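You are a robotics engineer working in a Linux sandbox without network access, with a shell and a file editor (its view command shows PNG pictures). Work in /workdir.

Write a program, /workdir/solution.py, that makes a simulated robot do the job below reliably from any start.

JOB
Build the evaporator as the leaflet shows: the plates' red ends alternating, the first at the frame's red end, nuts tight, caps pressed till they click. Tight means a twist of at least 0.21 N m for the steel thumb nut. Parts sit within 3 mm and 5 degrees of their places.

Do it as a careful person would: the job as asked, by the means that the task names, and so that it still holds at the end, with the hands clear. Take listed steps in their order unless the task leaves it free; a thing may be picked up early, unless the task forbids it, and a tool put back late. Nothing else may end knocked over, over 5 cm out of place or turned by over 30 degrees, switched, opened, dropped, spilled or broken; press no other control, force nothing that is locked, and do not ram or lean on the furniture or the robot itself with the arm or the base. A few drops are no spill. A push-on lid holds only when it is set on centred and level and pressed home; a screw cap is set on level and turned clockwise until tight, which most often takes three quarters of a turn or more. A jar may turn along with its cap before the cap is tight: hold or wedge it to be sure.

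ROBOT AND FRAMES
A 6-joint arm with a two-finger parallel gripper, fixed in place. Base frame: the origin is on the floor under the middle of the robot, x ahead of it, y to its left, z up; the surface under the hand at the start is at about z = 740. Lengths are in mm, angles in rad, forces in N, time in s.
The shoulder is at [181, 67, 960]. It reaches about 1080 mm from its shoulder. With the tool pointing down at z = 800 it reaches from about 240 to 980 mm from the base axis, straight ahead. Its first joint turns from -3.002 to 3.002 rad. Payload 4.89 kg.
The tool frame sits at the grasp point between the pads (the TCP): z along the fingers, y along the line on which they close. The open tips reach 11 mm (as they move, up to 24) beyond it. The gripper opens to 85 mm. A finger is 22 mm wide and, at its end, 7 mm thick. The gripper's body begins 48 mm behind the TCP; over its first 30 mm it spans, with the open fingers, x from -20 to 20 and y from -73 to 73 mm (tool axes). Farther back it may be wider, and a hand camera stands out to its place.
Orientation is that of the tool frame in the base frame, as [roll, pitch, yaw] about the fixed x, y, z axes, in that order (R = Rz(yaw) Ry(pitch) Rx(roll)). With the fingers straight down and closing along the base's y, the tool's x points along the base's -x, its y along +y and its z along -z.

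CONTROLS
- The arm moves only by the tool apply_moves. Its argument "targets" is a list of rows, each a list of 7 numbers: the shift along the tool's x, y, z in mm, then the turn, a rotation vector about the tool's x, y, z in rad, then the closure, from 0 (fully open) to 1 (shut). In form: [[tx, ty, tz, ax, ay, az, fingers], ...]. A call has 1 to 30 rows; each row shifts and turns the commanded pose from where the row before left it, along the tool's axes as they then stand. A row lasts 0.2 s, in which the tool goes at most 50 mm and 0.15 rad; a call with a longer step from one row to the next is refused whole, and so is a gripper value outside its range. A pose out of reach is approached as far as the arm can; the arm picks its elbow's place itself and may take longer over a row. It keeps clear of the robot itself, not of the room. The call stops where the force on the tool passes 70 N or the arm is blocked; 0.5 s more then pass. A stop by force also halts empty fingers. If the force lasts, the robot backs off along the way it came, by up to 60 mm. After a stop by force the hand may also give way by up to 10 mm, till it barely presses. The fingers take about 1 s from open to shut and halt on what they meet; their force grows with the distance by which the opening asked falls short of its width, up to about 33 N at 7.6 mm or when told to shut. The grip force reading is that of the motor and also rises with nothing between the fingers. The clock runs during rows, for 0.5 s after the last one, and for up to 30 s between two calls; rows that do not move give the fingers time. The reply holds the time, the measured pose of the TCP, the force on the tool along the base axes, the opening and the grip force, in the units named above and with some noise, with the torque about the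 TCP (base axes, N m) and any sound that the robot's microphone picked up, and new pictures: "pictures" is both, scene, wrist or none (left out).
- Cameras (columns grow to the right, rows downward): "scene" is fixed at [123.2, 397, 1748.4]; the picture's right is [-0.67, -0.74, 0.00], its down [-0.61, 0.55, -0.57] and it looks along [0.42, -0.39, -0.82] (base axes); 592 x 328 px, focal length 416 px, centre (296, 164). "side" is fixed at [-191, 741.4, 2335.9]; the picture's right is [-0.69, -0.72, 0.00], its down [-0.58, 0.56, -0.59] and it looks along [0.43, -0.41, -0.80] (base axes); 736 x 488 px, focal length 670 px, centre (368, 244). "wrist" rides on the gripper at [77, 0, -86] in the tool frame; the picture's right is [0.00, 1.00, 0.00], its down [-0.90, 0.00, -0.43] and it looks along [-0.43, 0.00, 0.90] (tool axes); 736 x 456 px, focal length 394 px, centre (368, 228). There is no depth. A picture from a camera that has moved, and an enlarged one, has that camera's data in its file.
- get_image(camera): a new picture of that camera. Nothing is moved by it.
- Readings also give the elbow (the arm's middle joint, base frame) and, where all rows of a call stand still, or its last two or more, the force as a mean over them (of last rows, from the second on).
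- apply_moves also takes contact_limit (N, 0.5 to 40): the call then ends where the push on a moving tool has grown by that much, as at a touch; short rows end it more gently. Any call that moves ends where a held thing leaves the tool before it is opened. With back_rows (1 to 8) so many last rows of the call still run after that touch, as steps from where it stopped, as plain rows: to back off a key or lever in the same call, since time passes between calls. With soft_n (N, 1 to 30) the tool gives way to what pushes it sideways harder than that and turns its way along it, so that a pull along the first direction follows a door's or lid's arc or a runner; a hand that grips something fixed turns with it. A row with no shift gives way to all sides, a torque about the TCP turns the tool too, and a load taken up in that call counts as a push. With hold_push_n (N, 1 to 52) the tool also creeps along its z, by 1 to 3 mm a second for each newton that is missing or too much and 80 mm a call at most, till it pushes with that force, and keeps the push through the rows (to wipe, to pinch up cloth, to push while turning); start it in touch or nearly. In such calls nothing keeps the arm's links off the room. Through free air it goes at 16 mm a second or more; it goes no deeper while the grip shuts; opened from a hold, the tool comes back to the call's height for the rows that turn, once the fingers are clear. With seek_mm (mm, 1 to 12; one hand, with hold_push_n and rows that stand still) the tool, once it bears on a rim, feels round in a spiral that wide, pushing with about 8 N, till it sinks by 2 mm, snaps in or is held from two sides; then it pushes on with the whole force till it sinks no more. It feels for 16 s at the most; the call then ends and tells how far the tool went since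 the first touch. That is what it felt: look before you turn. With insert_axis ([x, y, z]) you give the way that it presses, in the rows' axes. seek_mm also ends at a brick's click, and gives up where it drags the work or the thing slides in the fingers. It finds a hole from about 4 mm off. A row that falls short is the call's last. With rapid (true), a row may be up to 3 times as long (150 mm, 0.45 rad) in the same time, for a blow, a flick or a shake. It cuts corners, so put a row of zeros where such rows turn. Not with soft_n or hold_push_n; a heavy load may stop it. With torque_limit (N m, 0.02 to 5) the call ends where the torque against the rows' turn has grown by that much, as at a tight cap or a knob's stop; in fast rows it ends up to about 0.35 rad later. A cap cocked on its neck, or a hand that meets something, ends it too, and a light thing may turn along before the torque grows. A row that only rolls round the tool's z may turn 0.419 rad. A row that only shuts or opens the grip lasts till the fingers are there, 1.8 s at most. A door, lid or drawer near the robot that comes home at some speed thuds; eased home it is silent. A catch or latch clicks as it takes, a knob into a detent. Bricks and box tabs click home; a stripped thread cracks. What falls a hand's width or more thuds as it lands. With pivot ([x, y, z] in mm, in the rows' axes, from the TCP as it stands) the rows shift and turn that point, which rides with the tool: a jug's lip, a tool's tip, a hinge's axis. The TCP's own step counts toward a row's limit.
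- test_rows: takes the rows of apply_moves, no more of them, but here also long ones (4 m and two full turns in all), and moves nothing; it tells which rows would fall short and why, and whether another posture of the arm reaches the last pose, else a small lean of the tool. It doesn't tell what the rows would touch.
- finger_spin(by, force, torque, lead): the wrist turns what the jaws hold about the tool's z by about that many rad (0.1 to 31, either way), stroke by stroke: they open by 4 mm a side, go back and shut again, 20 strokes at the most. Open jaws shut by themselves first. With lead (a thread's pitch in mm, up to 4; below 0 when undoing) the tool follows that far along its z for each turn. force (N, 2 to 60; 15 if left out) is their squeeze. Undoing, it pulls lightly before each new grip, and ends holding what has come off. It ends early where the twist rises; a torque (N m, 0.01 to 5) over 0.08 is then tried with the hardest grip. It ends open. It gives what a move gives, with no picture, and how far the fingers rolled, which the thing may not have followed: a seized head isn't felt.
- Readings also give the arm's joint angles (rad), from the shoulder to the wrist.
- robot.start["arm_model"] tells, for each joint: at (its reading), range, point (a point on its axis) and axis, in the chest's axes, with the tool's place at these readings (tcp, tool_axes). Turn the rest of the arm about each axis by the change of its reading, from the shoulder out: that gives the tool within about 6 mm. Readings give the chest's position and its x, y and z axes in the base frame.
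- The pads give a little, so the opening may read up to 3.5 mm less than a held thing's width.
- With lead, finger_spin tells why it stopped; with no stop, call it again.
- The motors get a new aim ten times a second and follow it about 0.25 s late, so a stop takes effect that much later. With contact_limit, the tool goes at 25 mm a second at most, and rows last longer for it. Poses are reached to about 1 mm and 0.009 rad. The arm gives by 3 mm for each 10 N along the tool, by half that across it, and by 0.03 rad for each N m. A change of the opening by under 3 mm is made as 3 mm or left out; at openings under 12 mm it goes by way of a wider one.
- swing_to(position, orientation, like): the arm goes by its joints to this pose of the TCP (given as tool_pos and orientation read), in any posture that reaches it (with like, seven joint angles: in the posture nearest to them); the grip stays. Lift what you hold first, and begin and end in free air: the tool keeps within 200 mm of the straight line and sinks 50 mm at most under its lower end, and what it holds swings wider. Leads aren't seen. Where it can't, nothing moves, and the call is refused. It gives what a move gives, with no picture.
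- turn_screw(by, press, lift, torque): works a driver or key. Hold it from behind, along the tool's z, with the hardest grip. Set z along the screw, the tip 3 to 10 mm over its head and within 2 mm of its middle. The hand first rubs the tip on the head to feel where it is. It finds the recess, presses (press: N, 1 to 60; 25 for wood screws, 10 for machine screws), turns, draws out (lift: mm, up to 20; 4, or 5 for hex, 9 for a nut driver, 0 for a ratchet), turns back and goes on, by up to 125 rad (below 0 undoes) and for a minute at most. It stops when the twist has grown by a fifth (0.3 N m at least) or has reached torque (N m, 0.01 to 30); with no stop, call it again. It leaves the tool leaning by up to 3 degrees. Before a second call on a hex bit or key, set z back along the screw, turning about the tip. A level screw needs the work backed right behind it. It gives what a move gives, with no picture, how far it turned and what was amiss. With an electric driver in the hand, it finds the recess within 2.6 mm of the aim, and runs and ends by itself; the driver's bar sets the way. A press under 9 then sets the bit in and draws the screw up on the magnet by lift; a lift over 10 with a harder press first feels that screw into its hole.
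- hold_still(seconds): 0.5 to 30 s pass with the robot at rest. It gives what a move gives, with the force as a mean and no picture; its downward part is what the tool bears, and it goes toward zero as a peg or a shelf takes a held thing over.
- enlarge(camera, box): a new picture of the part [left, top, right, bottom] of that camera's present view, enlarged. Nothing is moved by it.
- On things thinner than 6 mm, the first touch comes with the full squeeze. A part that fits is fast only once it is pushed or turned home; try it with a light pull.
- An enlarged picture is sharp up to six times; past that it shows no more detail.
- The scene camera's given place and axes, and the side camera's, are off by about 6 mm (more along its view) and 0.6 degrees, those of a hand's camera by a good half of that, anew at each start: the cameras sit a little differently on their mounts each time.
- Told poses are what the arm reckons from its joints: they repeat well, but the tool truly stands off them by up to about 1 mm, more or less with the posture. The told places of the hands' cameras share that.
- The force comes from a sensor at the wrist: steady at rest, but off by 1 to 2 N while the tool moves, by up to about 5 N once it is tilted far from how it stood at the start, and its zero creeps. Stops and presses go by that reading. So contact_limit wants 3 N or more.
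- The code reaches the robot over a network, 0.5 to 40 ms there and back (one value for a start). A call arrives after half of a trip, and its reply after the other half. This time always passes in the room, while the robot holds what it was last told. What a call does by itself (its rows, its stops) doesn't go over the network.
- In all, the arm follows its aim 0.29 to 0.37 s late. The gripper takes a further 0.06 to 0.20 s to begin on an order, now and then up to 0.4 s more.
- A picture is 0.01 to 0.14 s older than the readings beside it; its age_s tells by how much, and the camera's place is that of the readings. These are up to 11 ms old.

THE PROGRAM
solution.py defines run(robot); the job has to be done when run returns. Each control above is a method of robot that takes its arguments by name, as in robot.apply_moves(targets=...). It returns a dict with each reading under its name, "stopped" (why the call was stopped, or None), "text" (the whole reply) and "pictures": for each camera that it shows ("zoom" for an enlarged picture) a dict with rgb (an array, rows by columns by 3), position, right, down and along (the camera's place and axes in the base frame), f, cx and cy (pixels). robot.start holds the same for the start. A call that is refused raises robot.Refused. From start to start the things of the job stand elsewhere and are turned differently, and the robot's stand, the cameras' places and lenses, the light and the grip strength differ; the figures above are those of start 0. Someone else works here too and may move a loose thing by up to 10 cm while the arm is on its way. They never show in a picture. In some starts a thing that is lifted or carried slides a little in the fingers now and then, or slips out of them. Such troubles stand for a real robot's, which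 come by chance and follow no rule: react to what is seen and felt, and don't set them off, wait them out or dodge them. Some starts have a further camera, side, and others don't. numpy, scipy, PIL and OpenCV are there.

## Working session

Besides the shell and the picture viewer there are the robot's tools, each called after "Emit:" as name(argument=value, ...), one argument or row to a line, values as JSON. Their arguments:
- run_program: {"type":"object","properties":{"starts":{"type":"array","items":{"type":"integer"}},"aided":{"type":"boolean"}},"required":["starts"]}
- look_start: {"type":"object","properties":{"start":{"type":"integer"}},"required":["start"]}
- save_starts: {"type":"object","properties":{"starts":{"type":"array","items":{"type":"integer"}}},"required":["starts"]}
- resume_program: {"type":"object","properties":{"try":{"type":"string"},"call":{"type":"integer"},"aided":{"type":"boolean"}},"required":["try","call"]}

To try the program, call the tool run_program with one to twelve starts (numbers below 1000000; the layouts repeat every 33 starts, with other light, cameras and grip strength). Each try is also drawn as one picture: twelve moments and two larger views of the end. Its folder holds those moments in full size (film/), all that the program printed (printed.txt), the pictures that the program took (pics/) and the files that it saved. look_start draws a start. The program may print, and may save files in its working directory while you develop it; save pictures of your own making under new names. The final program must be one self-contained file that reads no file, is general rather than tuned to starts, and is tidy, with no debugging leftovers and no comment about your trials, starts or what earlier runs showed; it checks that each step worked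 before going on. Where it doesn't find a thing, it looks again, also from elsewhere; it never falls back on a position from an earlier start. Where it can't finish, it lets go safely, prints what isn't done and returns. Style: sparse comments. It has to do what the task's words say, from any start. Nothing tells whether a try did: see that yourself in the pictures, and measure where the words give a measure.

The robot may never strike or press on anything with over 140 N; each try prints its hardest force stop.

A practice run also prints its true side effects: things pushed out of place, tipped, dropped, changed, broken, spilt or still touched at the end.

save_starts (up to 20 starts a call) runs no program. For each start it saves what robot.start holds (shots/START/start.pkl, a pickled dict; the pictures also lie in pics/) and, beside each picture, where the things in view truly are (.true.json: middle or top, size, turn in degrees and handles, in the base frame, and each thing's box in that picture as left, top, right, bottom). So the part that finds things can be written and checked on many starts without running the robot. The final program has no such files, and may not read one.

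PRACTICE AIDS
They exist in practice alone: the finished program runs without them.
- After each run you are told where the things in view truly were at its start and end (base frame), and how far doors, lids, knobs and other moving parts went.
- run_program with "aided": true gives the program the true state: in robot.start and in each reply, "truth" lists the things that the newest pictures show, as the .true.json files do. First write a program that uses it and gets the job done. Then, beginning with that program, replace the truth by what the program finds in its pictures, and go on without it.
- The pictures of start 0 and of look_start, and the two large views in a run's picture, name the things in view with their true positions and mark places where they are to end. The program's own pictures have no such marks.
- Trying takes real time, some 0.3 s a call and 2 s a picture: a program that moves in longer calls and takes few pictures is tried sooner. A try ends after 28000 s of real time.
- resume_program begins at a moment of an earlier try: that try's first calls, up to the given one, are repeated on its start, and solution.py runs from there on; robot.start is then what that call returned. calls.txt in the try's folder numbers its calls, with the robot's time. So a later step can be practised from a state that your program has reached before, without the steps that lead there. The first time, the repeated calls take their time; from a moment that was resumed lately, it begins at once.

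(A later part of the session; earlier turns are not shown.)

```bash
cd /workdir && sed -n 380,760p src/c_job.py
```

```text
        tries = [(p, NEAR) for p in seen + [pose] if apart(p, pose) < part.span] + [(pose, WIDE)]
        pose = next(filter(None, (refit(part, p, view, least, reaches) for p, reaches in tries)), None)
        grip = pose and self.choose_grip(part, pose)
        if not grip:
            self.missed += [tool] * part.round
            return False
        for kind in NUT, CAP:
            if kind not in FAMILY[part]:
                self.notice(kind, view)
        self.forget(part, pose)
        self.go(self.raised(pose @ grip))
        for up, options in ((32, {}), (0, dict(step=4, contact_limit=6))):
            tool = (pose @ grip).shifted(up * UP)
            arrived = arm.settle(tool, **options) or norm(arm.pose.t - tool.t) < 2.5
            view = self.look()
            seen = refit(part, pose, view, least - 0.15)
            if not (arrived and seen) or apart(seen, pose) > (6 if up else 2.5):
                break
            pose = seen
        else:
            arm.grip(part.width - 6 if part.round else 0)
            if self.fits_grip(part):
                self.held, self.in_hand = part, arm.pose.inv() @ pose
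                self.awry = upside_down(part, pose, view) if part.round else abs(grip.t[0]) > 8
                self.see_held(self.look(), lifted=False)
                if part is PLATE:
                    self.ease_off()
                elif part is not COVER:
                    self.bring_in()
                self.rise()
                return True
            arm.grip(part.opening)
        self.missed.append(tool)
        self.rise()
        return False

    def ease_off(self):
        """Shifts and turns the plate just gripped away from studs and pins that it would rub on as it rises."""
        plate = self.arm.aim @ self.in_hand
        posts = self.frame.at([(x, y, plate.t[2] - TABLE) for x, y in STUDS + PINS])

        def gaps(pose):
            return (np.abs(pose.inv().at(posts)) - PLATE.box[1])[:, :2].max(1)

        beside = gaps(plate) > 1
        if np.any(gaps(plate)[beside] < 8):
            eased = (plate @ flat(0, y, 0, turn) for y in (0, -3, 3) for turn in (0, -0.06, 0.06))
            self.arm.move(max(eased, key=lambda pose: gaps(pose)[beside].min()).shifted(2 * UP) @ self.in_hand.inv())

    def let_go(self):
        self.held = None
        self.arm.grip(min(self.arm.gap + 12, FULL_GAP))
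        self.rise()

    def set_down(self, tool):
        """Lowers what is held until it touches, and eases the grip."""
        arm = self.arm
        self.go(self.raised(tool))
        if arm.settle(tool.shifted(25 * UP), step=15, contact_limit=8):
            arm.move(tool.shifted(-UP), step=3, contact_limit=4)
        self.check_grip()
        arm.grip(arm.gap + 4)

    def put_aside(self):
        """Sets down whatever is still between the fingers: a plate where one lay, a nut or cap inside a rack."""
        arm, part, self.held = self.arm, self.held, None
        for _ in range(4):
            arm.grip(0)
            if arm.gap < 4:
                break
            with suppress(Slipped):
                self.rise()
                if part in self.berths:
                    self.loose[part].append(spot := self.free_berth(part))
                    self.set_down(spot @ self.in_hand.inv())
                else:
                    self.set_down(self.in_rack())
                    arm.grip(FULL_GAP)
            self.let_go()
        self.let_go()
        self.lost_at = arm.aim.t

    def in_rack(self):
        """The tool's pose with the fingertips in the middle of the nearer rack, whose rails keep a part from rolling off."""
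        nearest = min(self.berths[PLATE], key=partial(apart, self.arm.aim))
        middle = np.mean([pose.t for pose in self.berths[PLATE] if apart(pose, nearest) < 300], 0)
        tools = (Pose([*middle[:2], TABLE + 2 + tip_reach(self.arm.gap)], down(nearest.yaw + turn)) for turn in (0, np.pi))
        return min(tools, key=lambda tool: abs(self.arm.roll(tool)))

    def free_berth(self, part):
        def worth(spot):
            tool = spot @ self.in_hand.inv()
            free = all(apart(spot, other) > 45 for poses in self.loose.values() for other in poses)
            return free, self.arm.reaches(self.raised(tool)), -norm(tool.t - self.arm.base)

        return max((pose @ flat(0, 0, 0, turn) for pose in self.berths[part] for turn in (0, np.pi)), key=worth)

    # ---- righting a fallen nut or cap

    def clear_spot(self):
        """Where the pressure plate lay; x runs along the frame, the way that leaves the arm most room to swing."""
        middle = self.berths[COVER][0].t
        middle = middle + 25 * unit((middle - self.frame.t) * [1, 1, 0])
        spots = [flat(*middle[:2], TABLE, self.frame.yaw + turn) for turn in (0, np.pi)]
        return max(spots, key=lambda spot: norm(self.arm.forearm_end(spot @ Pose([0, 0, 25], down(0, -0.96))) - self.arm.base))

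    def tip_over(self, part, spot, lying):
        """Gives the part on a spot a quarter turn: grips it from one side and sets it down from the other.
        The pads' corners stay just off the table both times."""
        def hand(x, z, pitch):
            R = down(0, pitch)
            return spot @ Pose(vec(x, 0, z) - R[:, 2] * tip_reach(part.width), R)

        arm = self.arm
        along, up = (part.height / 2, part.width / 2) if lying else (part.width / 2, part.height / 2)
        first, last = hand(7.3 - along, 10, -0.96), hand(up - 10, 7.3, 0.61)
        arm.move(hand(0, 16, 0), hand(7.3 - along, 16, -0.5), first.shifted(6 * UP), gap=part.opening)
        arm.settle(first, step=3, contact_limit=6)
        arm.grip(0)
        if self.fits_grip(part):
            arm.move(first.shifted(25 * UP), last.shifted(25 * UP), step=15)
        if self.fits_grip(part):
            arm.settle(last.shifted(6 * UP))
            arm.move(last.shifted(-UP), step=1.5, contact_limit=4)
        tipped = self.fits_grip(part)
        arm.grip(part.width + 4)
        arm.grip(part.opening)
        return tipped

    def stand_up(self, part):
        """Takes the fallen nut or cap that is held to the clear spot, and there tips it onto an end."""
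        spot, lying = self.clear_spot(), self.held is not part
        seat = self.choose_turn(self.frame.inv() @ spot @ flat(0, 0, 0, np.pi / 2))
        self.set_down(self.frame @ seat @ self.in_hand.inv())
        self.let_go()
        self.go(self.raised(Pose(spot.t, down(spot.yaw))), part.opening)
        if lying or self.tip_over(part, spot, False):
            self.tip_over(part, spot, True)
        self.rise()
        self.lost_at = spot.t
        self.loose[part].append(spot)

    # ---- putting in place

    def choose_turn(self, seat):
        """The seat, turned as far as the held part allows to where the hand has most room."""
        part = self.held
        turns = np.arange(0, 6.28, np.pi / 18) if part.round else [0] if part is PLATE else [0, np.pi]
        boxes = self.leaflet + [(pose, (low, high)) for pose, (low, high) in self.bulk() + self.studs()
                                if norm((low + high)[:2] / 2 - seat.t[:2]) > 5 or high[0] - low[0] > 40]

        def worth(turned):
            tool = self.frame @ turned @ self.in_hand.inv()
            room = self.room(tool, part.width + 12, boxes) if self.arm.reaches(tool.shifted(60 * UP)) else -100
            return min(room, 8) - 0.5 * abs(self.arm.roll(tool))

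        return max((seat @ flat(0, 0, 0, turn) for turn in turns), key=worth)

    def aim_at(self, seat):
        """The tool's pose that seats the held part, from one view of both, and whether that showed the frame."""
        part, turned = self.held, self.choose_turn(seat)
        tool = self.raised(self.frame @ turned @ self.in_hand.inv())
        along, across, _ = self.frame.R.T
        if part.round:
            aside = -50 * unit(tool.R[:, 0] * [1, 1, 0])
        elif part is COVER:
            aside = 135 * across * np.sign(across @ (self.arm.base - tool.t))
        else:
            aside = along * np.clip(along @ (self.arm.aim.t - tool.t), -170, 170)
        self.go(tool.shifted(aside))
        view = self.look()
        seen = self.see_held(view)
        x, _, z = self.in_hand.inv().at([0, 0, tip_reach(part.width)])
        if part.round and not seen or part is PLATE and (abs(x) > 13 or z > 1):
            raise Slipped("the part has shifted in the fingers")
        sure = self.see_frame(view)
        target = (self.frame if part.round else self.frame_for(tool)) @ turned
        if part.round:
            post = self.frame @ flat(*seat.t[:2], 0)
            fit = Fit(STUD_EDGES if part is NUT else PORT_EDGES, post, view, CENTRED)
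            if fit.good(0.7) and apart(fit.pose, post) < 3:
                target, sure = target.shifted(fit.pose.t - post.t), True
        return target @ self.in_hand.inv(), sure

    def place(self, seat, entry, slack):
        """Lowers the held part from the height `entry` until it rests within `slack` of its seat in the frame."""
        arm, part = self.arm, self.held
        for n, aside in enumerate((0, 0, 0.8, -0.8, 1.4, -1.4)):
            before = self.in_hand
            tool, sure = self.aim_at(seat)
            if not sure and (part.round or n == 2):
                self.find_frame()
                continue
            if part is PLATE:
                # A pin that has stopped the plate has tipped that end up; the next try keeps away from it.
                tipped = np.clip(turn_of(before.R.T @ self.in_hand.R)[1] / 0.03, -1, 1)
                tool = tool.shifted((tool @ self.in_hand).R @ [min(0.4 * n, 1.2) * tipped, aside, 0])
            over = tool.shifted((entry + 5 - seat.t[2]) * UP)
            self.go(self.raised(tool))
            if arm.move(over, step=5, gap=0, contact_limit=8):
                arm.settle(over)
            self.check_grip()
            sinks = arm.move(tool.shifted(-2 * UP), step=4, contact_limit=5)
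            sinks = sinks and arm.move(tool.shifted(-9 * UP), step=1.5, contact_limit=4)
            self.check_grip()
            if arm.pose.t[2] - tool.t[2] > slack and sure and part is not PLATE:
                arm.seek()
                self.check_grip()
            if not sinks and arm.pose.t[2] - tool.t[2] <= slack:
                return
            self.rise()
        raise Slipped("the %s does not go onto its place as it is held" % part.name)

    def is_seated(self, part, seat):
        """Looks whether a part sits in its place, from other sides too if the first view does not show it there."""
        def shows_it(view):
            self.see_frame(view)
            fit = Fit(NUT_FACE if part is NUT else part.edges, self.frame @ seat, view, ROUND if part.round else TILTED)
            off = (self.frame @ seat).inv() @ fit.pose
            return fit.good() and norm(off.t[:2]) < 2.8 and abs(off.t[2]) < 3 and norm(turn_of(off.R)) < 0.05

        self.built.append((part, seat))
        seated = shows_it(self.look()) or any(map(shows_it, self.look_round(self.frame.at(seat.t), TABLE + 190)))
        self.built.pop()
        return seated

    def mount_part(self, part, seat, entry, slack):
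        """Fetches a part and puts it in its seat; one that is lost on the way or sits amiss is fetched again."""
        for _ in range(8):
            try:
                self.fetch(part)
                self.place(seat, entry, slack)
                if part is CAP:
                    self.arm.move(self.arm.aim.shifted(-12 * UP), step=1, contact_limit=17)
                self.let_go()
                felt_home = part is NUT
            except Slipped:
                self.put_aside()
                felt_home = False
            self.lost_at = self.arm.aim.t
            if felt_home or apart(self.arm.aim, self.frame @ seat) < 100 and self.is_seated(part, seat):
                self.built.append((part, seat))
                self.lost_at = None
                return
        raise Failed("the %s could not be put in its place" % part.name)

    # ---- the nuts

    def over_nut(self, stud, top):
        """Brings the open fingers down round a nut on its stud, with the nut's face at about the height `top`."""
        arm = self.arm
        for _ in range(3):
            tool = arm.rolled(self.frame.at([*stud, 135]), -UP, -SWING)
            self.go(tool.shifted(-50 * tool.R[:, 0]), NUT.width + 11)
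            view = self.look()
            sure = self.see_frame(view)
            nut = self.frame @ flat(*stud, top - NUT.height)
            fit = Fit(NUT_FACE, nut, view, ROUND)
            if fit.good() and apart(fit.pose, nut) < 3:
                nut = fit.pose
            elif not sure:
                self.find_frame()
                continue
            low = arm.rolled(vec(*nut.t[:2], TABLE + STACK_TOP + COVER_TOP + 3.5 + tip_reach(NUT.width)), -UP, -SWING)
            arm.move(self.raised(low), low.shifted(24 * UP))
            if arm.move(low, step=5, contact_limit=7):
                return low
            self.rise()
        raise Failed("the fingers do not get round a nut")

    def stroke(self, low, snug):
        """Grips the nut, turns it until it is tight, the pads slip on it or the wrist's swing ends, and lets go.
        Gives the twist that the nut stood at once, and the most that it stood."""
        arm = self.arm
        arm.settle(low)
        zero, at_once, most, now = arm.read["wrist_torque"][2], 0.0, 0.0, 0.0
        arm.grip(0)
        if abs(arm.gap - NUT.width) > 4.5:
            raise Failed("there is no nut on a stud")
        if snug or not arm.twist(2 * SWING, torque_limit=0.15):
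            while most < TIGHT and arm.roll(arm.pose) < SWING and (most < HOLDING or now > most - 0.13):
                early = arm.roll(arm.pose) < 0.75 - SWING
                arm.twist(0.08 if early or most > 0.28 else 0.16)
                now = arm.read["wrist_torque"][2] - zero
                most = max(most, now)
                at_once = most if early else at_once
        arm.grip(NUT.width + 11)
        return at_once, most

    def add_nut(self, stud):
        """Sets a nut on a stud and runs it down nearly to the pressure plate."""
        self.mount_part(NUT, flat(*stud, THREAD_START), STUD_TOP, 7)
        low = self.over_nut(stud, THREAD_START + NUT.height)
        for n in range(7):
            if n:
                self.arm.twist(-2 * SWING)
            if self.stroke(low, False)[1] > 0:
                break
        self.rise()

    def tighten(self):
        """Goes round the nuts crosswise until none of them gives any more."""
        most = dict.fromkeys(STUDS, 0.0)
        for _ in range(14):
            holding = 0
            for stud in STUDS:
                low = self.over_nut(stud, STACK_TOP + COVER_TOP + NUT.height)
                at_once, most[stud] = self.stroke(low, most[stud] > 0.15)
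                holding += at_once >= HOLDING
                self.rise()
            if holding == len(STUDS):
                return
        raise Failed("the nuts do not come tight")

    # ---- the caps

    def add_cap(self, port):
        """Presses a cap onto a port; if that gives no click, the shut fingertips press it again."""
        arm = self.arm
        arm.sounds.clear()
        self.mount_part(CAP, flat(*port, CAP_SEAT), STACK_TOP + PORT_TOP, 5)
        if not arm.clicked():
            top = arm.rolled(self.frame.at([*port, CAP_SEAT + CAP.height + tip_reach(0)]), -UP, 0)
            self.go(self.raised(top), 0)
            arm.grip(0)
            arm.move(top.shifted(8 * UP), step=10)
            arm.move(top.shifted(-12 * UP), step=1, contact_limit=26)
            high = arm.pose.t[2] - top.t[2]
            self.rise()
            if not arm.clicked() and abs(high) > 2:
                raise Failed("a cap does not click home")

    # ---- the whole

    def steps(self):
        plates = [flat(0, 0, BED + k * PLATE_PITCH, k * np.pi) for k in range(PLATE.count)]
        return ([("finding the parts", self.begin)]
                + [("plate %d" % k, partial(self.mount_part, PLATE, seat, PIN_TOP, 11)) for k, seat in enumerate(plates, 1)]
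                + [("the pressure plate", partial(self.mount_part, COVER, flat(0, 0, STACK_TOP), STUD_TOP, 11))]
                + [("nut %d" % k, partial(self.add_nut, stud)) for k, stud in enumerate(STUDS, 1)]
                + [("tightening the nuts", self.tighten)]
                + [("cap %d" % k, partial(self.add_cap, port)) for k, port in enumerate(PORTS, 1)])

    def stand_clear(self):
        """Puts back what is still held, and lifts the open hand away."""
        if self.held:
            with suppress(Failed):
                self.put_aside()
        self.let_go()
        self.arm.move(self.arm.pulled_in(self.arm.aim.shifted(50 * UP)))


def run(robot):
    job = Job(robot)
    steps = job.steps()
    try:
        while steps:
            steps[0][1]()
            steps.pop(0)
        print("The evaporator is built.")
    except (Failed, robot.Refused) as reason:
        print("Stopped: %s. Not done: %s." % (reason, ", ".join(name for name, _ in steps)))
    job.stand_clear()
```

```bash
cd /workdir && cat dev/x9.py && cat dev/trace.py && cat dev/show.sh && cat dev/lib.py && cat dev/pics.py && ls runs | tail -20
```

```text
DROP = dict(n=None, job=None, rng=None)
Job.tighten = lambda s: None
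Job.add_nut = lambda s, stud: s.mount_part(NUT, flat(*stud, THREAD_START), STUD_TOP, 7)
@hook(Job, 'mount_part')
def _(s, f, part, *a):
    DROP['rng'] = DROP['rng'] or np.random.default_rng(int(abs(s.frame.t[0]) * 1000))
    if not part.round: return f()
    DROP.update(n=int(DROP['rng'].integers(0, 30)), job=s); BRIEF.append('|')
    try: f()
    except Failed as e:
        BRIEF.append('FAILED %s@%d' % (e, R.n)); log('FAILED', e); s.built.append((part, a[0])); s.lost_at = None
        s.held = None; s.let_go()
    DROP['n'] = None
_rows = Arm.rows
def rows(s, rows, **o):
    j = DROP['job']
    if DROP['n'] is not None and j.held:
        k = DROP['n']
        if k < len(rows):
            DROP['n'] = None; BRIEF.append('d%d' % DROP.get('gone', 0) if 0 else 'drop'); log('DROP at row', k, 'of', len(rows), s.pose.t)
            rows = [list(r[:6]) + [r[6] if i < k else 1 - (j.held.width + 7) / FULL_GAP] for i, r in enumerate(rows[:k + 5])]
            _rows(s, rows + [[0] * 6 + [rows[-1][6]]] * 2); s.aim = s.pose
            log('DROPPED', s.pose.t); raise Slipped
        DROP['n'] -= len(rows)
    return _rows(s, rows, **o)
Arm.rows = rows


import pickle, base64, traceback
np.set_printoptions(precision=1, suppress=True, linewidth=220, legacy='1.25')
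KINDS = [PLATE, COVER, NUT, CAP, LYING_NUT, LYING_CAP]
class TooLong(Exception): pass
Arm.force = property(lambda s: np.array(s.read.get('mean force', s.read['force']), float))
class Counted:
    def __init__(s, robot): s.r, s.n, s.start, s.Refused, s.t = robot, FIRST_CALL, robot.start, robot.Refused, 0
    def __getattr__(s, k):
        f = getattr(s.r, k)
        def g(**kw):
            s.n += 1
            if s.n > 2500: raise TooLong
            r = f(**kw); s.t = r.get('time_s', s.t)
            extra = {a: b for a, b in r.items() if 'sound' in a or 'hear' in a or a.startswith('out of') or 'seek' in a}
            if r.get('stopped') or extra:
                log('   !', {a: b for a, b in kw.items() if a not in ('targets', 'insert_axis')}, r.get('tool_pos'), 'F', r.get('force'), 'gap', r.get('finger_gap'), (r.get('stopped') or '')[:60], extra)
            return r
        return g
LOG = open('log.txt', 'w'); LOOKS = {}; BRIEF = []
def log(*a): print('[%d %.1fs]' % (R.n, R.t), *a, file=LOG, flush=True)
def ps(p): return '%s r%s' % (p.t, np.degrees(turn_of(p.R)))
def fl(p): return '%s y%.1f tilt%.1f' % (p.t, np.degrees(p.yaw), np.degrees(np.arccos(min(1, p.R[2, 2]))))
LAST = []
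_fit = Fit.__init__
def fit(s, e, p, *a, **k):
    _fit(s, e, p, *a, **k); s.first = p; LAST[:] = [s]
Fit.__init__ = fit
def lf(): f = LAST[0]; return 'share %.2f n %d firm %.0f z %.1f' % (f.share, f.count, f.firmness, f.pose.t[2])
def lo(): f = LAST[0]; return lf() + ' off %s' % (f.pose.t - f.first.t).round(2).tolist()
def hook(cls, name):
    def deco(f):
        old = getattr(cls, name)
        setattr(cls, name, lambda s, *a, **k: f(s, lambda: old(s, *a, **k), *a, **k))
    return deco
def pack(j):
    P = lambda p: (p.t, p.R)
    return dict(sightings=[(P(a), P(b)) for a, b in j.sightings], base=j.arm.base, eye=P(j.eye), mount=j.mount, frame=P(j.frame or j.eye), leaflet=[(P(p), b) for p, b in j.leaflet], racks=[(P(p), b) for p, b in j.racks],
                loose=[[P(p) for p in j.loose[k]] for k in KINDS], built=[(KINDS.index(k), P(p)) for k, p in j.built], step=getattr(j, 'step', 0), berths=[[P(p) for p in j.berths.get(k, [])] for k in KINDS[:2]])
def unpack(j, d):
    P = lambda p: Pose(*p); j.eye = P(d['eye'])
    j.mount, j.frame, j.leaflet, j.racks = d['mount'], P(d['frame']), [(P(p), b) for p, b in d['leaflet']], [(P(p), b) for p, b in d['racks']]
    j.loose = {k: [P(p) for p in L] for k, L in zip(KINDS, d['loose'] + [[], []])}; j.built = [(KINDS[k], P(p)) for k, p in d['built']]
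    j.sightings = [(P(a), P(b)) for a, b in d.get('sightings', [])]; j.surveys = 1; j.berths = {k: [P(p) for p in L] for k, L in zip(KINDS, d['berths'])} if 'berths' in d else {PLATE: [], COVER: [Pose(d['clearing'])]}
    return d.get('step') or len(j.built) + 1
@hook(Job, 'steps')
def _(s, f):
    def wrapped(i, name, g):
        def h():
            s.step = i; pickle.dump(pack(s), open('state_%d.pkl' % R.n, 'wb')); log('STEP', name); g()
        return name, h
    first = unpack(s, pickle.loads(base64.b64decode(STATE))) if STATE else 0
    return [wrapped(i, *x) for i, x in enumerate(f())][first:LAST_STEP]
LAST_STEP = None
@hook(Job, 'begin')
def _(s, f):
    f(); log('BEGIN mount', s.mount[:3], np.degrees(s.mount[3:]).round(2).tolist(), 'frame', fl(s.frame), 'leaflet', len(s.leaflet), [len(s.loose[k]) for k in KINDS])
    for k in KINDS[2:4]: log('  ', k.name, [(*p.t[:2].round().astype(int).tolist(), int(norm((p.t - s.arm.base)[:2]))) for p in s.loose[k]])
@hook(Job, 'search')
def _(s, f, part):
    n = R.n
    try: f()
    finally:
        if R.n > n: log('SEARCHED', part.name, R.n - n, [(k.name, fl(p)) for k, p in s.spare(part)]); BRIEF.append('search %s@%d+%d' % (part.name[:5], n, R.n - n))
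@hook(Job, 'find_frame')
def _(s, f, *a): log('FIND FRAME'); BRIEF.append('findframe@%d' % R.n); return f()
@hook(Job, 'see_frame')
def _(s, f, *a):
    old = s.frame; r = f(); d = old.inv() @ s.frame
    log('   frame', r, lo(), 'moved', d.t[:2].round(2).tolist(), round(np.degrees(d.yaw), 2)); return r
@hook(Job, 'see_held')
def _(s, f, *a, **k):
    old = s.in_hand; r = f(); d = old.inv() @ s.in_hand
    log('   held', r, lf(), 'moved', d.t.round(2).tolist(), np.degrees(turn_of(d.R)), 'gap', s.arm.gap); return r
@hook(Job, 'take')
def _(s, f, part, pose, grip):
    log(' take', part.name, fl(pose)); r = f()
    if not r: BRIEF.append('miss %s@%d' % (part.name[:5], R.n))
    log(' take ->', r, lf(), 'gap', s.arm.gap, 'lean %.2f roll %.2f' % (np.arccos(min(1, -s.arm.pose.R[2, 2])), s.arm.roll(s.arm.pose))); return r
@hook(Job, 'stand_up')
def _(s, f, part): log('STAND UP', s.held.name); BRIEF.append('standup %s@%d' % (s.held.name, R.n)); f()
@hook(Job, 'tip_over')
def _(s, f, *a): r = f(); log('  tip', a[2], r); return r
@hook(Job, 'put_aside')
def _(s, f):
    f(); log('PUT ASIDE at', s.arm.pose.t)
    if s.arm.gap > 20: BRIEF.append('aside@%d' % R.n)
@hook(Job, 'aim_at')
def _(s, f, *a):
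    r = f(); s.tool = r[0]; s.aims += 1
    if s.held.round: log('   post', lo())
    else: log('   for', (s.frame.inv() @ s.frame_for(r[0])).t[:2].round(2).tolist())
    return r
@hook(Job, 'place')
def _(s, f, *a):
    s.aims = 0; f(); log(' placed: over by', s.arm.pose.t - s.tool.t, 'F', s.arm.force)
    if s.aims > 1: BRIEF.append('aims%d@%d' % (s.aims, R.n))
@hook(Arm, 'seek')
def _(s, f): BRIEF.append('seek@%d' % R.n); f()
@hook(Job, 'is_seated')
def _(s, f, part, seat):
    n = R.n; r = f(); log(' seated', r, lf(), ps((s.frame @ seat).inv() @ LAST[0].pose))
    if R.n > n + 1: BRIEF.append('seated %s@%d' % (r, R.n))
    return r
@hook(Job, 'over_nut')
def _(s, f, *a):
    r = f(); log('   over', a[0], lo()); return r
@hook(Job, 'check_grip')
def _(s, f):
    try: f()
    except Slipped: nm = s.held.name if s.held else 'none'; log('SLIPPED', nm, 'gap', s.arm.gap, s.arm.pose.t); BRIEF.append('slip %s@%d' % (nm[:5], R.n)); raise
TW = []; FS = []
@hook(Arm, 'twist')
def _(s, f, a, **k):
    r = f()
    if a > 0: TW.append(round(s.read['wrist_torque'][2], 2)); FS.append(norm(s.force[:2]))
    return r
@hook(Job, 'stroke')
def _(s, f, *a):
    TW.clear(); FS.clear(); r = f(); log('   stroke', np.round(r, 2).tolist(), 'to %.2f' % s.arm.roll(s.arm.pose), TW, 'F %.1f' % max(FS)); return r
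@hook(Job, 'add_cap')
def _(s, f, *a):
    try: f()
    finally: log(' sounds', s.arm.sounds)
@hook(Job, 'look')
def _(s, f):
    v = f(); LOOKS[R.n] = dict(pack(s), gap=s.arm.gap, held=s.held and (KINDS.index(s.held), s.in_hand.t, s.in_hand.R)); return v
_run = run
def run(robot):
    global R
    R = Counted(robot)
    if STATE: R.start = dict(R.start, pictures=dict(wrist=dict(position=[0, 0, 0], right=[1, 0, 0], down=[0, 1, 0], along=[0, 0, 1]), scene=None))
    try: _run(R)
    except Exception: log(traceback.format_exc()); print(traceback.format_exc()[-300:])
    log('END'); print(R.n, *BRIEF); pickle.dump(LOOKS, open('looks.pkl', 'wb'))
#!/bin/bash
awk -v a=$2 -v b=$3 '{n=substr($1,2)+0} n>=a&&n<=b' /workdir/runs/$1/log.txt | sed 's/stopped in row \([0-9]*\): the force on the tool.*{/r\1 {/' | cut -c1-${4:-170}; echo
import sys,pickle,glob,time,os
for _f in sorted(glob.glob('/workdir/src/*.py')): exec(compile(open(_f).read(),_f,'exec'))
np.set_printoptions(precision=2,suppress=True,linewidth=200,legacy='1.25')
_f0=Fit.__init__
def _f1(s,edges,*a,**k): _f0(s,edges,*a,**k); s.edges=edges
Fit.__init__=_f1
def tool(r): return Pose(r['tool_pos'],Rotation.from_euler('xyz',r['orientation']).as_matrix())
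def mk(e,i=0,mount=np.zeros(6),white=None):
    r,L=e; return View(L[i],tool(r).inv()@camera_of(L[i]),mount,r['finger_gap'],[])
NAMES={FRAME:'frame',PLATE:'channel',COVER:'pressure',NUT:'nut',CAP:'cap'}
CAL=pickle.load(open('/workdir/dev/cal14.pkl','rb'))
def draw(v,fit,reach=1.5,sc=2,screens=(),im=None):
    if im is None: im=cv2.resize(np.clip(v.rgb[:,:,::-1]*150,0,255).astype(np.uint8),None,fx=sc,fy=sc,interpolation=cv2.INTER_CUBIC)
    if fit is None: return im
    P,n,found,shown,pix=v.match(fit.edges,fit.pose,reach,screens); r=(n*(P-v.camera.t)).sum(1)
    for p,f,s,e in zip(v.pixels(P),found,shown,r):
        if np.abs(p).max()<5000: cv2.circle(im,(int((p[0]+.5)*sc*4),int((p[1]+.5)*sc*4)),5,(255,0,255) if not s else (0,0,255) if not f else (0,255,0) if abs(e)<max(.45,.7*pix) else (0,200,255),-1,cv2.LINE_AA,2)
    return im
def sheet(I,n=2,name='/workdir/m1.png',size=None):
    I=[cv2.resize(i,size or I[0].shape[1::-1],interpolation=cv2.INTER_AREA) for i in I]; I+=[I[0]*0]*(-len(I)%n)
    cv2.imwrite(name,np.vstack([np.hstack(I[i:i+n]) for i in range(0,len(I),n)]))

import json
from pics import picfile
KINDS=[PLATE,COVER,NUT,CAP,LYING_NUT,LYING_CAP]
class _A(Arm):
    def __init__(s): s.base=vec(181,67,960)
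def replay(r,n):
    """job state and view at a call"""
    f,n=picfile(r,n); d=pickle.load(open(f'/workdir/runs/{r}/looks.pkl','rb'))[n]
    p=json.load(open(f[:-3]+'json')); p['rgb']=cv2.imread(f)[:,:,::-1]
    j=Job.__new__(Job); P=lambda p:Pose(*p); j.arm=_A()
    if 'base' in d: j.arm.base=d['base']
    j.eye,j.mount,j.frame,j.leaflet,j.racks=P(d['eye']),d['mount'],P(d['frame']),[(P(p),b) for p,b in d['leaflet']],[(P(p),b) for p,b in d['racks']]
    j.loose={k:[P(p) for p in L] for k,L in zip(KINDS,d['loose']+[[],[]])}; j.built=[(KINDS[k],P(p)) for k,p in d['built']]
    j.sightings=[]; j.missed=[]; j.berths={k:[P(p) for p in L] for k,L in zip(KINDS,d.get('berths',[]))}
    j.held,j.in_hand=(KINDS[d['held'][0]],Pose(*d['held'][1:])) if d['held'] else (None,None)
    return j,View(p,j.eye,j.mount,d['gap'],j.leaflet)
import sys,cv2,numpy as np,glob,os
def picfile(r,n):
    r=f'/workdir/runs/{r}'
    calls=[int(l.split()[0]) for l in open(r+'/calls.txt') if 'get_image' in l]
    F=sorted((f for f in glob.glob(r+'/pics/*_wrist.png') if int(os.path.basename(f).split('_')[0])>0),key=lambda f:int(os.path.basename(f).split('_')[0]))
    n=max(c for c in calls if c<=n)
    return F[calls.index(n)-len(calls)],n
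if __name__=='__main__':
  I=[]
  for a in sys.argv[1:]:
    r,ns=a.split(':')
    for n in ns.split(','):
        f,n=picfile(r,int(n))
        im=cv2.resize(cv2.imread(f),(736,456)); cv2.putText(im,f'{r} {n}',(5,18),0,.6,(0,0,255),2); I.append(im)
  n=2 if len(I)<=4 else 3
  I+=[I[0]*0]*(-len(I)%n)
  M=np.vstack([np.hstack(I[i:i+n]) for i in range(0,len(I),n)])
  if n==3: M=cv2.resize(M,None,fx=.7,fy=.7,interpolation=cv2.INTER_AREA)
  cv2.imwrite('/workdir/m1.png',M)
032_start73
032_start74
032_start75
032_start76
032_start77
032_start78
032_start79
032_start80
032_start81
032_start82
033_start76
034_start77
035_start52
035_start57
035_start63
035_start66
035_start68
035_start71
035_start76
035_start77
```

```bash
cd /workdir && for s in 76 77 71 68 52 57 66 63; do echo "== $s"; tail -3 runs/035_start$s/printed.txt | cut -c1-1800; done
```

```text
== 76
The evaporator is built.
939 miss press@209 search press@209+2 | drop seated False@259 search nut@259+6 miss lying@267 search nut@267+4 miss lying@273 miss lying@275 search nut@275+9 miss nut@291 search nut@291+4 miss lying@297 miss lying@299 search nut@299+27 miss lying@328 search nut@328+11 miss nut@341 miss lying@343 search nut@343+9 miss nut@358 search nut@358+4 miss lying@364 miss lying@366 search nut@366+2 miss lying@370 search nut@370+15 miss lying@387 search nut@387+9 miss lying@398 search nut@398+9 miss nut@413 FAILED no nut could be picked up@413 | drop seated False@443 miss lying@445 search nut@445+13 miss lying@460 search nut@460+4 miss lying@466 search nut@466+19 miss lying@487 search nut@487+11 miss nut@500 search nut@500+2 miss lying@504 search nut@504+11 miss lying@517 search nut@517+9 miss lying@528 search nut@528+11 miss nut@541 miss lying@543 search nut@543+6 miss lying@551 search nut@551+17 miss lying@570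 search nut@570+11 miss nut@583 search nut@583+4 miss lying@589 search nut@589+11 miss nut@602 miss nut@604 FAILED no nut could be picked up@604 | drop search nut@624+2 miss lying@628 miss lying@638 search nut@638+6 miss lying@678 search nut@678+2 miss lying@682 search nut@682+11 seek@712 | drop search nut@730+2 | drop search cap@774+2 | drop seated False@822 search cap@822+2 | drop seated False@872 search cap@872+11 | drop
== 77
The evaporator is built.
1190 | drop search nut@250+2 | drop search nut@288+11 miss lying@301 miss lying@303 miss lying@310 seek@327 | miss lying@332 search nut@332+29 drop seated False@384 search nut@384+4 seek@404 | miss lying@409 miss lying@411 miss lying@413 miss lying@415 search nut@415+24 miss lying@441 search nut@441+32 miss lying@475 search nut@475+32 miss lying@509 miss lying@511 search nut@511+15 miss nut@528 search nut@528+32 miss lying@562 search nut@562+15 miss nut@579 search nut@579+32 miss lying@613 search nut@613+15 miss nut@630 search nut@630+38 miss lying@670 search nut@670+24 miss lying@696 search nut@696+34 standup lying nut@742 drop search nut@755+2 | drop seated False@810 search cap@810+2 miss cap@821 search cap@821+2 miss cap@832 search cap@832+2 seek@855 | drop | drop search cap@902+2 miss cap@906 miss lying@915 search cap@915+2 standup lying cap@931 | drop seated False@1004 search cap@1004+2 miss lying@1014 search cap@1014+2 miss lying@1025 search cap@1025+2 miss lying@1035 search cap@1035+2 miss lying@1049 search cap@1049+2 miss lying@1060 search cap@1060+2 miss lying@1070 search cap@1070+2 miss lying@1080 search cap@1080+2 miss lying@1090 search cap@1090+2 miss lying@1104 search cap@1104+2 miss lying@1114 search cap@1114+2 miss lying@1124 search cap@1124+2 miss lying@1134 search cap@1134+2 miss lying@1145 search cap@1145+2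 miss lying@1155 search cap@1155+2 miss lying@1166 search cap@1166+2 miss lying@1180 FAILED no cap could be picked up@1180
== 71
The evaporator is built.
841 slip chann@89 search chann@92+2 slip chann@220 search chann@223+2 | miss nut@283 search nut@283+2 drop search nut@304+2 miss lying@308 miss lying@310 search nut@310+2 miss lying@314 search nut@314+2 miss lying@327 miss lying@330 search nut@330+2 miss lying@334 miss lying@336 miss lying@338 miss lying@340 miss lying@342 miss lying@344 miss lying@346 miss lying@349 search nut@349+2 miss lying@353 miss lying@355 miss lying@357 FAILED no nut could be picked up@357 | miss lying@361 miss lying@363 miss lying@365 miss lying@367 miss lying@369 miss lying@371 drop miss lying@386 miss lying@388 | slip nut@421 search nut@424+2 drop miss lying@443 miss lying@445 miss lying@447 miss lying@449 miss lying@451 miss lying@453 miss lying@455 miss lying@457 miss lying@459 miss lying@461 miss lying@463 miss lying@465 search nut@465+2 slip nut@481 miss lying@486 miss lying@488 miss lying@490 miss lying@492 miss lying@494 miss lying@496 miss lying@498 miss lying@500 miss lying@502 search nut@502+2 standup nut@520 seek@566 | miss lying@571 miss lying@573 miss lying@575 miss lying@577 miss lying@579 miss lying@581 miss lying@583 miss lying@585 miss lying@587 miss lying@589 miss lying@591 miss lying@593 miss lying@595 miss lying@597 miss lying@599 miss lying@601 FAILED no nut could be picked up@601 | drop | drop | drop seated False@680 search cap@680+2 standup lying cap@696 | drop seated False@766 search cap@766+65 FAILED a cap is nowhere to be seen@831
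== 68
The evaporator is built.
889 slip press@225 search press@228+2 | drop search nut@269+2 | drop search nut@305+2 miss nut@315 search nut@315+2 miss nut@323 search nut@323+4 miss nut@336 search nut@336+2 miss nut@344 search nut@344+2 miss lying@348 miss nut@354 miss lying@356 miss nut@362 search nut@362+2 miss nut@371 search nut@371+2 miss nut@379 search nut@379+2 miss nut@387 miss lying@389 search nut@389+4 miss nut@399 search nut@399+2 miss nut@407 miss lying@409 search nut@409+4 miss lying@415 FAILED no nut could be picked up@415 | miss nut@425 drop search nut@438+2 miss nut@446 standup nut@460 miss nut@476 standup nut@488 | miss nut@535 drop seated False@562 search nut@562+2 miss lying@566 miss lying@568 standup nut@580 | slip cap@650 search cap@653+2 standup cap@667 drop search cap@671+2 standup cap@684 | drop seated False@764 search cap@764+9 miss cap@781 search cap@781+2 | drop search cap@818+2 | drop search cap@862+2
== 52
The evaporator is built.
1157 | drop | drop search nut@272+4 miss lying@278 search nut@278+4 miss lying@284 miss lying@286 search nut@286+11 miss lying@299 search nut@299+6 miss lying@307 search nut@307+15 | miss lying@344 search nut@344+21 drop | search nut@390+40 miss lying@432 search nut@432+26 miss lying@460 search nut@460+34 miss lying@496 miss lying@498 search nut@498+36 miss lying@536 search nut@536+26 miss lying@564 search nut@564+32 miss lying@598 search nut@598+40 miss lying@640 search nut@640+24 miss lying@666 search nut@666+32 miss lying@700 search nut@700+36 miss lying@738 miss lying@740 search nut@740+26 miss lying@768 search nut@768+34 miss lying@804 search nut@804+36 miss lying@842 miss lying@844 FAILED no nut could be picked up@844 | drop seated False@873 search cap@873+2 | drop seated False@924 search cap@924+2 search cap@958+2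 seek@981 | drop seated False@1010 search cap@1010+21 seek@1049 | search cap@1054+23 miss cap@1079 search cap@1079+4 miss cap@1095 search cap@1095+4 standup cap@1116 drop search cap@1125+2 seek@1149
== 57
The evaporator is built.
698 aims2@210 | drop | drop search nut@271+2 standup nut@285 | miss nut@354 search nut@354+2 drop search nut@369+2 miss nut@380 search nut@380+4 miss nut@391 search nut@391+4 miss nut@403 search nut@403+6 miss nut@417 search nut@417+2 miss lying@421 search nut@421+4 search nut@456+2 | drop seated False@500 search nut@500+2 seek@523 | drop | drop search cap@570+2 seek@589 | drop | drop search cap@637+2 standup lying cap@653 seek@690
== 66
The evaporator is built.
901 | drop search nut@254+2 | drop search nut@292+2 standup lying nut@309 | drop search nut@369+2 miss lying@381 search nut@381+2 standup nut@396 | drop seated False@472 search nut@472+2 standup nut@487 | drop search cap@549+2 | miss cap@574 search cap@574+27 drop seated False@625 search cap@625+9 standup lying cap@648 | miss cap@700 search cap@700+21 drop | search cap@745+30 miss cap@777 search cap@777+24 standup lying cap@816 drop search cap@821+2 standup cap@834
== 63
The evaporator is built.
1164 | drop seated False@258 search nut@258+2 miss lying@262 search nut@262+2 miss lying@266 search nut@266+9 | miss lying@297 search nut@297+29 drop | search nut@347+21 drop search nut@382+2 standup nut@394 | miss lying@447 search nut@447+32 miss lying@481 search nut@481+24 miss lying@507 miss lying@509 search nut@509+23 miss nut@534 search nut@534+24 miss lying@560 search nut@560+34 miss nut@596 miss lying@598 search nut@598+32 miss lying@632 search nut@632+24 miss lying@658 search nut@658+23 miss nut@683 search nut@683+24 miss lying@709 miss lying@711 search nut@711+23 miss nut@736 search nut@736+26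 miss lying@764 miss lying@766 FAILED no nut could be picked up@766 | drop search cap@784+2 search cap@813+2 | drop search cap@858+2 miss cap@866 search cap@866+2 miss cap@874 search cap@874+2 miss cap@882 search cap@882+2 miss cap@890 search cap@890+2 miss cap@903 search cap@903+2 miss cap@914 search cap@914+2 miss cap@924 search cap@924+2 miss cap@932 search cap@932+2 miss cap@942 search cap@942+2 miss cap@950 search cap@950+2 miss cap@960 search cap@960+2 miss cap@969 search cap@969+2 miss cap@977 search cap@977+2 miss cap@985 search cap@985+2 miss cap@993 search cap@993+2 miss cap@1001 FAILED no cap could be picked up@1001 | drop search cap@1021+2 miss cap@1030 standup lying cap@1047 standup cap@1081 | drop
```

```bash
cd /workdir && dev/show.sh 035_start71 283 390 200; python dev/pics.py 035_start71:305,308,314,326,336,349
```

```text
[283 398.6s]  take -> False share 0.00 n 0 firm 0 z 740.0 gap 45.6 lean 0.00 roll -0.06
[285 400.1s] SEARCHED nut 2 [('nut', '[ 866.9 -402.4  740. ] y0.0 tilt0.0'), ('nut', '[ 890.6 -247.2  740. ] y-0.0 tilt0.0'), ('nut', '[ 682.1 -140.7  740. ] y0.0 tilt0.0'), ('nut', '[ 713.3 -174.2  7
[285 400.1s]  take nut [ 682.1 -140.7  740. ] y0.0 tilt0.0
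[299 415.9s]    held True share 1.00 n 35 firm 11 z 739.8 moved [-0.16, -0.63, -0.0] [ 0.  0. -0.] gap 27.6
[300 418.7s] DROP at row 4 of 5 [ 550.3 -384.9  796.1]
[301 421.0s] DROPPED [ 550.1 -385.2  875.2]
[304 425.3s] PUT ASIDE at [ 550.1 -385.2  875.2]
[306 426.8s] SEARCHED nut 2 [('nut', '[ 866.9 -402.4  740. ] y0.0 tilt0.0'), ('nut', '[ 712.3 -173.9  740. ] y-0.0 tilt0.0'), ('nut', '[ 889.6 -246.5  740. ] y0.0 tilt0.0'), ('lying nut', '[ 550.2 -45
[306 426.8s]  take lying nut [ 550.2 -450.6  740. ] y158.8 tilt0.0
[308 434.8s]  take -> False share 0.36 n 16 firm 5 z 740.0 gap 36.8 lean 0.81 roll -1.99
[308 434.8s]  take lying nut [ 552.5 -452.3  740. ] y-109.1 tilt0.0
[310 440.2s]  take -> False share 0.59 n 26 firm 7 z 740.0 gap 36.8 lean 0.20 roll -2.13
[312 446.0s] SEARCHED nut 2 [('nut', '[ 866.9 -402.4  740. ] y0.0 tilt0.0'), ('nut', '[ 712.3 -173.9  740. ] y-0.0 tilt0.0'), ('nut', '[ 889.6 -246.5  740. ] y0.0 tilt0.0'), ('lying nut', '[ 554.1 -44
[312 446.0s]  take lying nut [ 554.1 -448.1  740. ] y-111.6 tilt0.0
[314 453.7s]  take -> False share 0.48 n 21 firm 6 z 740.0 gap 36.8 lean 0.20 roll -2.07
[316 459.4s] SEARCHED nut 2 [('nut', '[ 866.9 -402.4  740. ] y0.0 tilt0.0'), ('nut', '[ 712.3 -173.9  740. ] y-0.0 tilt0.0'), ('nut', '[ 888.3 -246.6  740. ] y0.0 tilt0.0'), ('lying nut', '[ 554.5 -44
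[316 459.4s]  take lying nut [ 554.5 -447.5  740. ] y-110.3 tilt0.0
[327 479.0s]  take -> False share 0.77 n 34 firm 13 z 740.0 gap 37.6 lean 0.20 roll -2.14
[327 479.0s]  take lying nut [ 608.6 -581.   740. ] y44.3 tilt0.0
[330 488.1s]  take -> False share 0.25 n 11 firm 1 z 740.0 gap 37.6 lean 0.60 roll 2.95
[332 495.8s] SEARCHED nut 2 [('nut', '[ 712.3 -173.9  740. ] y-0.0 tilt0.0'), ('nut', '[ 888.3 -246.6  740. ] y0.0 tilt0.0'), ('nut', '[ 866.2 -402.   740. ] y0.0 tilt0.0'), ('lying nut', '[ 624.4 -58
[332 495.8s]  take lying nut [ 554.6 -447.1  740. ] y-103.2 tilt0.0
[334 504.1s]  take -> False share 0.50 n 22 firm 10 z 740.0 gap 37.2 lean 0.80 roll -2.18
[334 504.1s]  take lying nut [ 552.5 -452.3  740. ] y70.7 tilt0.0
[336 508.5s]  take -> False share 0.41 n 18 firm 8 z 740.0 gap 37.2 lean 0.90 roll -2.05
[336 508.5s]  take lying nut [ 552.1 -452.5  740. ] y-109.9 tilt0.0
[338 513.2s]  take -> False share 0.45 n 20 firm 9 z 740.0 gap 37.2 lean 0.91 roll -2.03
[338 513.2s]  take lying nut [ 552.6 -452.6  740. ] y-108.4 tilt0.0
[340 518.0s]  take -> False share 0.43 n 19 firm 9 z 740.0 gap 37.2 lean 0.90 roll -2.06
[340 518.0s]  take lying nut [ 552.3 -452.5  740. ] y-108.2 tilt0.0
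[342 522.9s]  take -> False share 0.45 n 20 firm 7 z 740.0 gap 37.2 lean 0.90 roll -2.07
[342 522.9s]  take lying nut [ 552.3 -452.4  740. ] y-108.4 tilt0.0
[344 527.5s]  take -> False share 0.45 n 20 firm 7 z 740.0 gap 37.2 lean 0.90 roll -2.07
[344 527.5s]  take lying nut [ 552.4 -452.4  740. ] y-108.3 tilt0.0
[346 532.4s]  take -> False share 0.34 n 15 firm 7 z 740.0 gap 37.2 lean 0.90 roll -2.08
[346 532.4s]  take lying nut [ 624.4 -583.5  740. ] y140.4 tilt0.0
[349 545.7s]  take -> False share 0.00 n 0 firm 0 z 740.0 gap 37.2 lean 0.80 roll 2.89
[351 552.4s] SEARCHED nut 2 [('nut', '[ 712.3 -173.9  740. ] y-0.0 tilt0.0'), ('nut', '[ 888.3 -246.6  740. ] y0.0 tilt0.0'), ('nut', '[ 866.2 -402.1  740. ] y-0.0 tilt0.0'), ('lying nut', '[ 693.8 -3
[351 552.4s]  take lying nut [ 553.3 -452.6  740. ] y-107.2 tilt0.0
[353 560.7s]  take -> False share 0.48 n 21 firm 7 z 740.0 gap 36.8 lean 0.90 roll -2.10
[353 560.7s]  take lying nut [ 552.3 -452.5  740. ] y-108.4 tilt0.0
[355 565.6s]  take -> False share 0.43 n 19 firm 8 z 740.0 gap 36.8 lean 0.90 roll -2.07
[355 565.6s]  take lying nut [ 552.5 -452.5  740. ] y72.3 tilt0.0
[357 570.4s]  take -> False share 0.50 n 22 firm 9 z 740.0 gap 36.8 lean 0.90 roll -2.08
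[357 570.4s] FAILED no nut could be picked up
[359 576.5s] STEP nut 2
[359 576.5s]  take lying nut [ 552.2 -452.5  740. ] y-109.0 tilt0.0
[361 577.7s]  take -> False share 0.57 n 25 firm 11 z 740.0 gap 36.8 lean 0.90 roll -2.06
[361 577.7s]  take lying nut [ 552.3 -452.8  740. ] y71.3 tilt0.0
[363 582.5s]  take -> False share 0.50 n 22 firm 8 z 740.0 gap 36.8 lean 0.90 roll -2.06
[363 582.5s]  take lying nut [ 552.4 -452.6  740. ] y-107.7 tilt0.0
[365 587.2s]  take -> False share 0.41 n 18 firm 9 z 740.0 gap 36.8 lean 0.90 roll -2.08
[365 587.2s]  take lying nut [ 552.4 -452.5  740. ] y-109.6 tilt0.0
[367 592.0s]  take -> False share 0.43 n 19 firm 9 z 740.0 gap 36.8 lean 0.90 roll -2.04
[367 592.0s]  take lying nut [ 551.8 -452.2  740. ] y-111.9 tilt0.0
[369 596.6s]  take -> False share 0.43 n 19 firm 8 z 740.0 gap 36.8 lean 0.90 roll -1.97
[369 596.6s]  take lying nut [ 547.7 -446.   740. ] y-150.1 tilt0.0
[371 602.6s]  take -> False share 0.48 n 21 firm 8 z 740.0 gap 36.8 lean 0.20 roll -1.38
[371 602.6s]  take nut [ 712.3 -173.9  740. ] y-0.0 tilt0.0
[380 616.2s]    held True share 1.00 n 34 firm 11 z 739.9 moved [0.11, -0.09, -0.0] [ 0.  0. -0.] gap 26.8
[380 616.2s] DROP at row 4 of 9 [ 711.9 -173.9  765.5]
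[381 619.2s] DROPPED [ 572.4 -382.6  795.8]
[384 623.6s] PUT ASIDE at [ 572.4 -382.7  873.5]
[384 623.6s]  take lying nut [ 693.8 -328.9  740. ] y-127.3 tilt0.0
[386 625.5s]  take -> False share 0.23 n 10 firm 0 z 740.0 gap 36.8 lean 0.50 roll -0.01
[386 625.5s]  take lying nut [ 711.3 -345.6  740. ] y-133.8 tilt0.0
[388 631.4s]  take -> False share 0.39 n 17 firm 7 z 740.0 gap 36.8 lean 0.20 roll 1.60
[388 631.4s]  take nut [ 672.6 -224.7  740. ] y0.0 tilt0.0
```

View /workdir/m1.png

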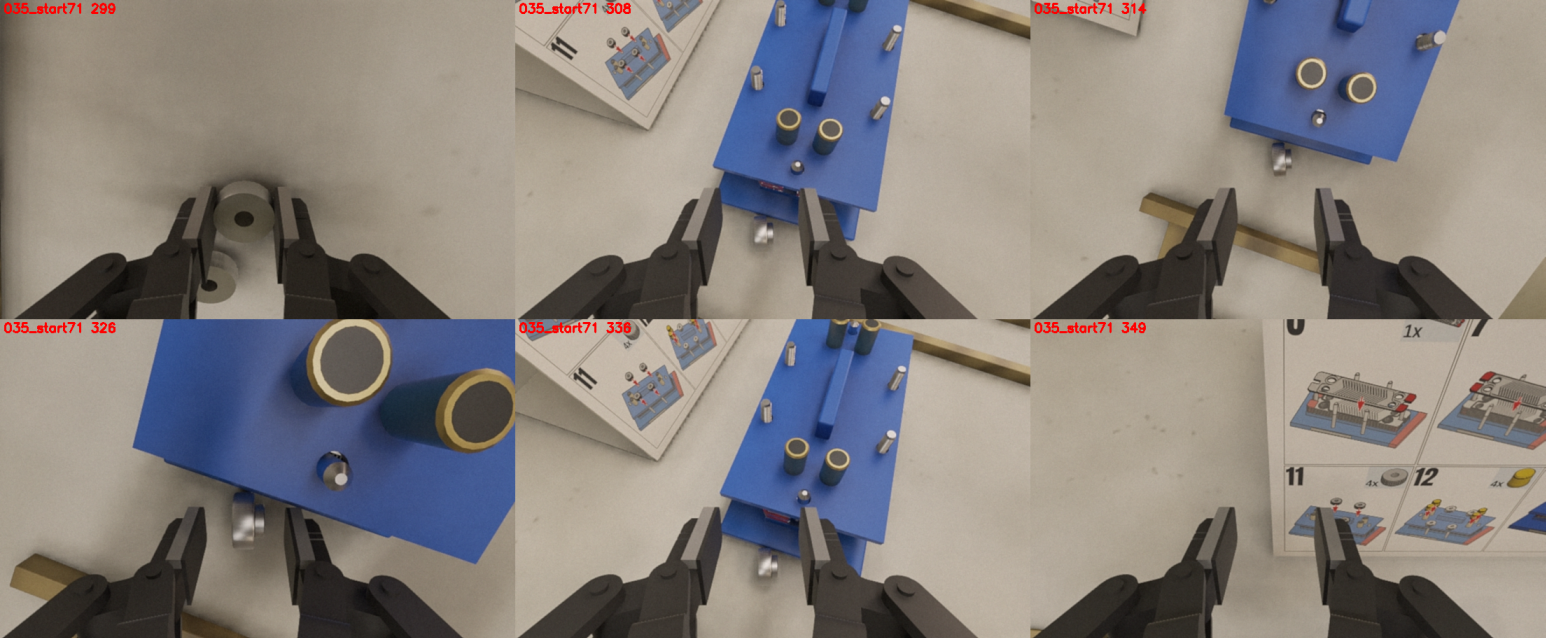

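```bash
cd /workdir && for r in 027 028 029 030 031 032; do for d in runs/${r}_start*; do echo "$(basename $d): $(tail -1 $d/printed.txt | cut -c1-400)"; done; done 2>/dev/null | grep -E "slip|miss|standup"
```

```text
027_start29: 305 slip chann@109 search chann@112+2 slip chann@187 search chann@190+2 slip chann@255 search chann@258+2
027_start39: 249 slip chann@197 search chann@200+2 seek@242
028_start40: 473 aims2@157 aims2@205 miss press@218 search press@218+2 seek@247 miss nut@382 search nut@382+4 miss nut@388 search nut@388+4 miss nut@394 search nut@394+4 miss nut@400 search nut@400+4 miss nut@406 search nut@406+4 miss nut@412 search nut@412+4 miss nut@418 search nut@418+4 miss nut@424 search nut@424+4 miss nut@430 search nut@430+2 miss nut@434 search nut@434+4 miss nut@440 search nut@440+4 mis
028_start45: 949 aims2@74 aims2@105 miss nut@309 miss nut@376 slip nut@387 search nut@390+2 standup nut@407 slip nut@457 search nut@460+2 standup nut@475 miss lying@570 miss lying@572 slip nut@583 search nut@586+2
028_start47: 930 slip chann@88 search chann@91+2 aims2@219
028_start48: 876 slip press@221 search press@224+2 slip cap@797 search cap@800+2
028_start50: 829 aims4@77 aims3@110 aims2@144 aims2@171 slip chann@209 seated False@219 search chann@219+27 slip chann@293 seated False@303 search chann@303+29 search chann@396+21 search chann@488+27 slip chann@530 seated False@540 search chann@540+29 search chann@635+21 search chann@733+27
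030_start51: 867 slip press@222 search press@225+2 seek@838
030_start52: 857 slip chann@43 search chann@46+2 slip nut@252 search nut@255+2 seek@277 seek@824
030_start55: 865 seek@229 miss nut@459 search nut@459+2
030_start56: 847 slip chann@96 search chann@99+2 search cap@739+9 seek@790
030_start57: 846 aims2@60 aims2@116 aims2@168 miss nut@266 seek@767 seek@788 seek@816 seek@838
030_start59: 832 aims2@55 aims2@82 aims2@115 miss nut@401 search nut@401+2 seek@773 seek@824
031_start64: 852 seek@233 miss nut@314 search nut@314+2
031_start66: 902 miss nut@242 search nut@242+2
031_start68: 868 slip chann@174 search chann@177+2 slip cap@812 search cap@815+2
031_start70: 870 slip chann@157 seek@232 seek@316
032_start71: 977 aims2@76 miss press@220 search press@220+2 slip nut@445 search nut@448+6 standup lying nut@467 slip cap@878 search cap@881+2 standup cap@896 seek@969
032_start74: 914 aims3@131 aims2@187 aims3@255 miss nut@286 search nut@286+2 seek@436 seek@833 seek@906
032_start76: 1026 search cap@778+27 search cap@829+29 miss cap@866 search cap@866+21 search cap@909+27 search cap@958+65
032_start77: 1030 slip chann@92 search chann@95+2 seek@264 seek@361 seek@427 seek@822 slip cap@839 seated False@849 search cap@849+2 miss lying@859 search cap@859+2 miss lying@869 search cap@869+2 miss lying@883 search cap@883+2 miss lying@894 search cap@894+2 miss lying@906 search cap@906+2 miss lying@916 search cap@916+2 miss lying@927 search cap@927+2 miss lying@937 search cap@937+2 miss lying@949 search ca
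032_start80: 929 slip chann@45 search chann@48+2 seek@405
032_start82: 825 miss nut@400 search nut@400+2 seek@770
```

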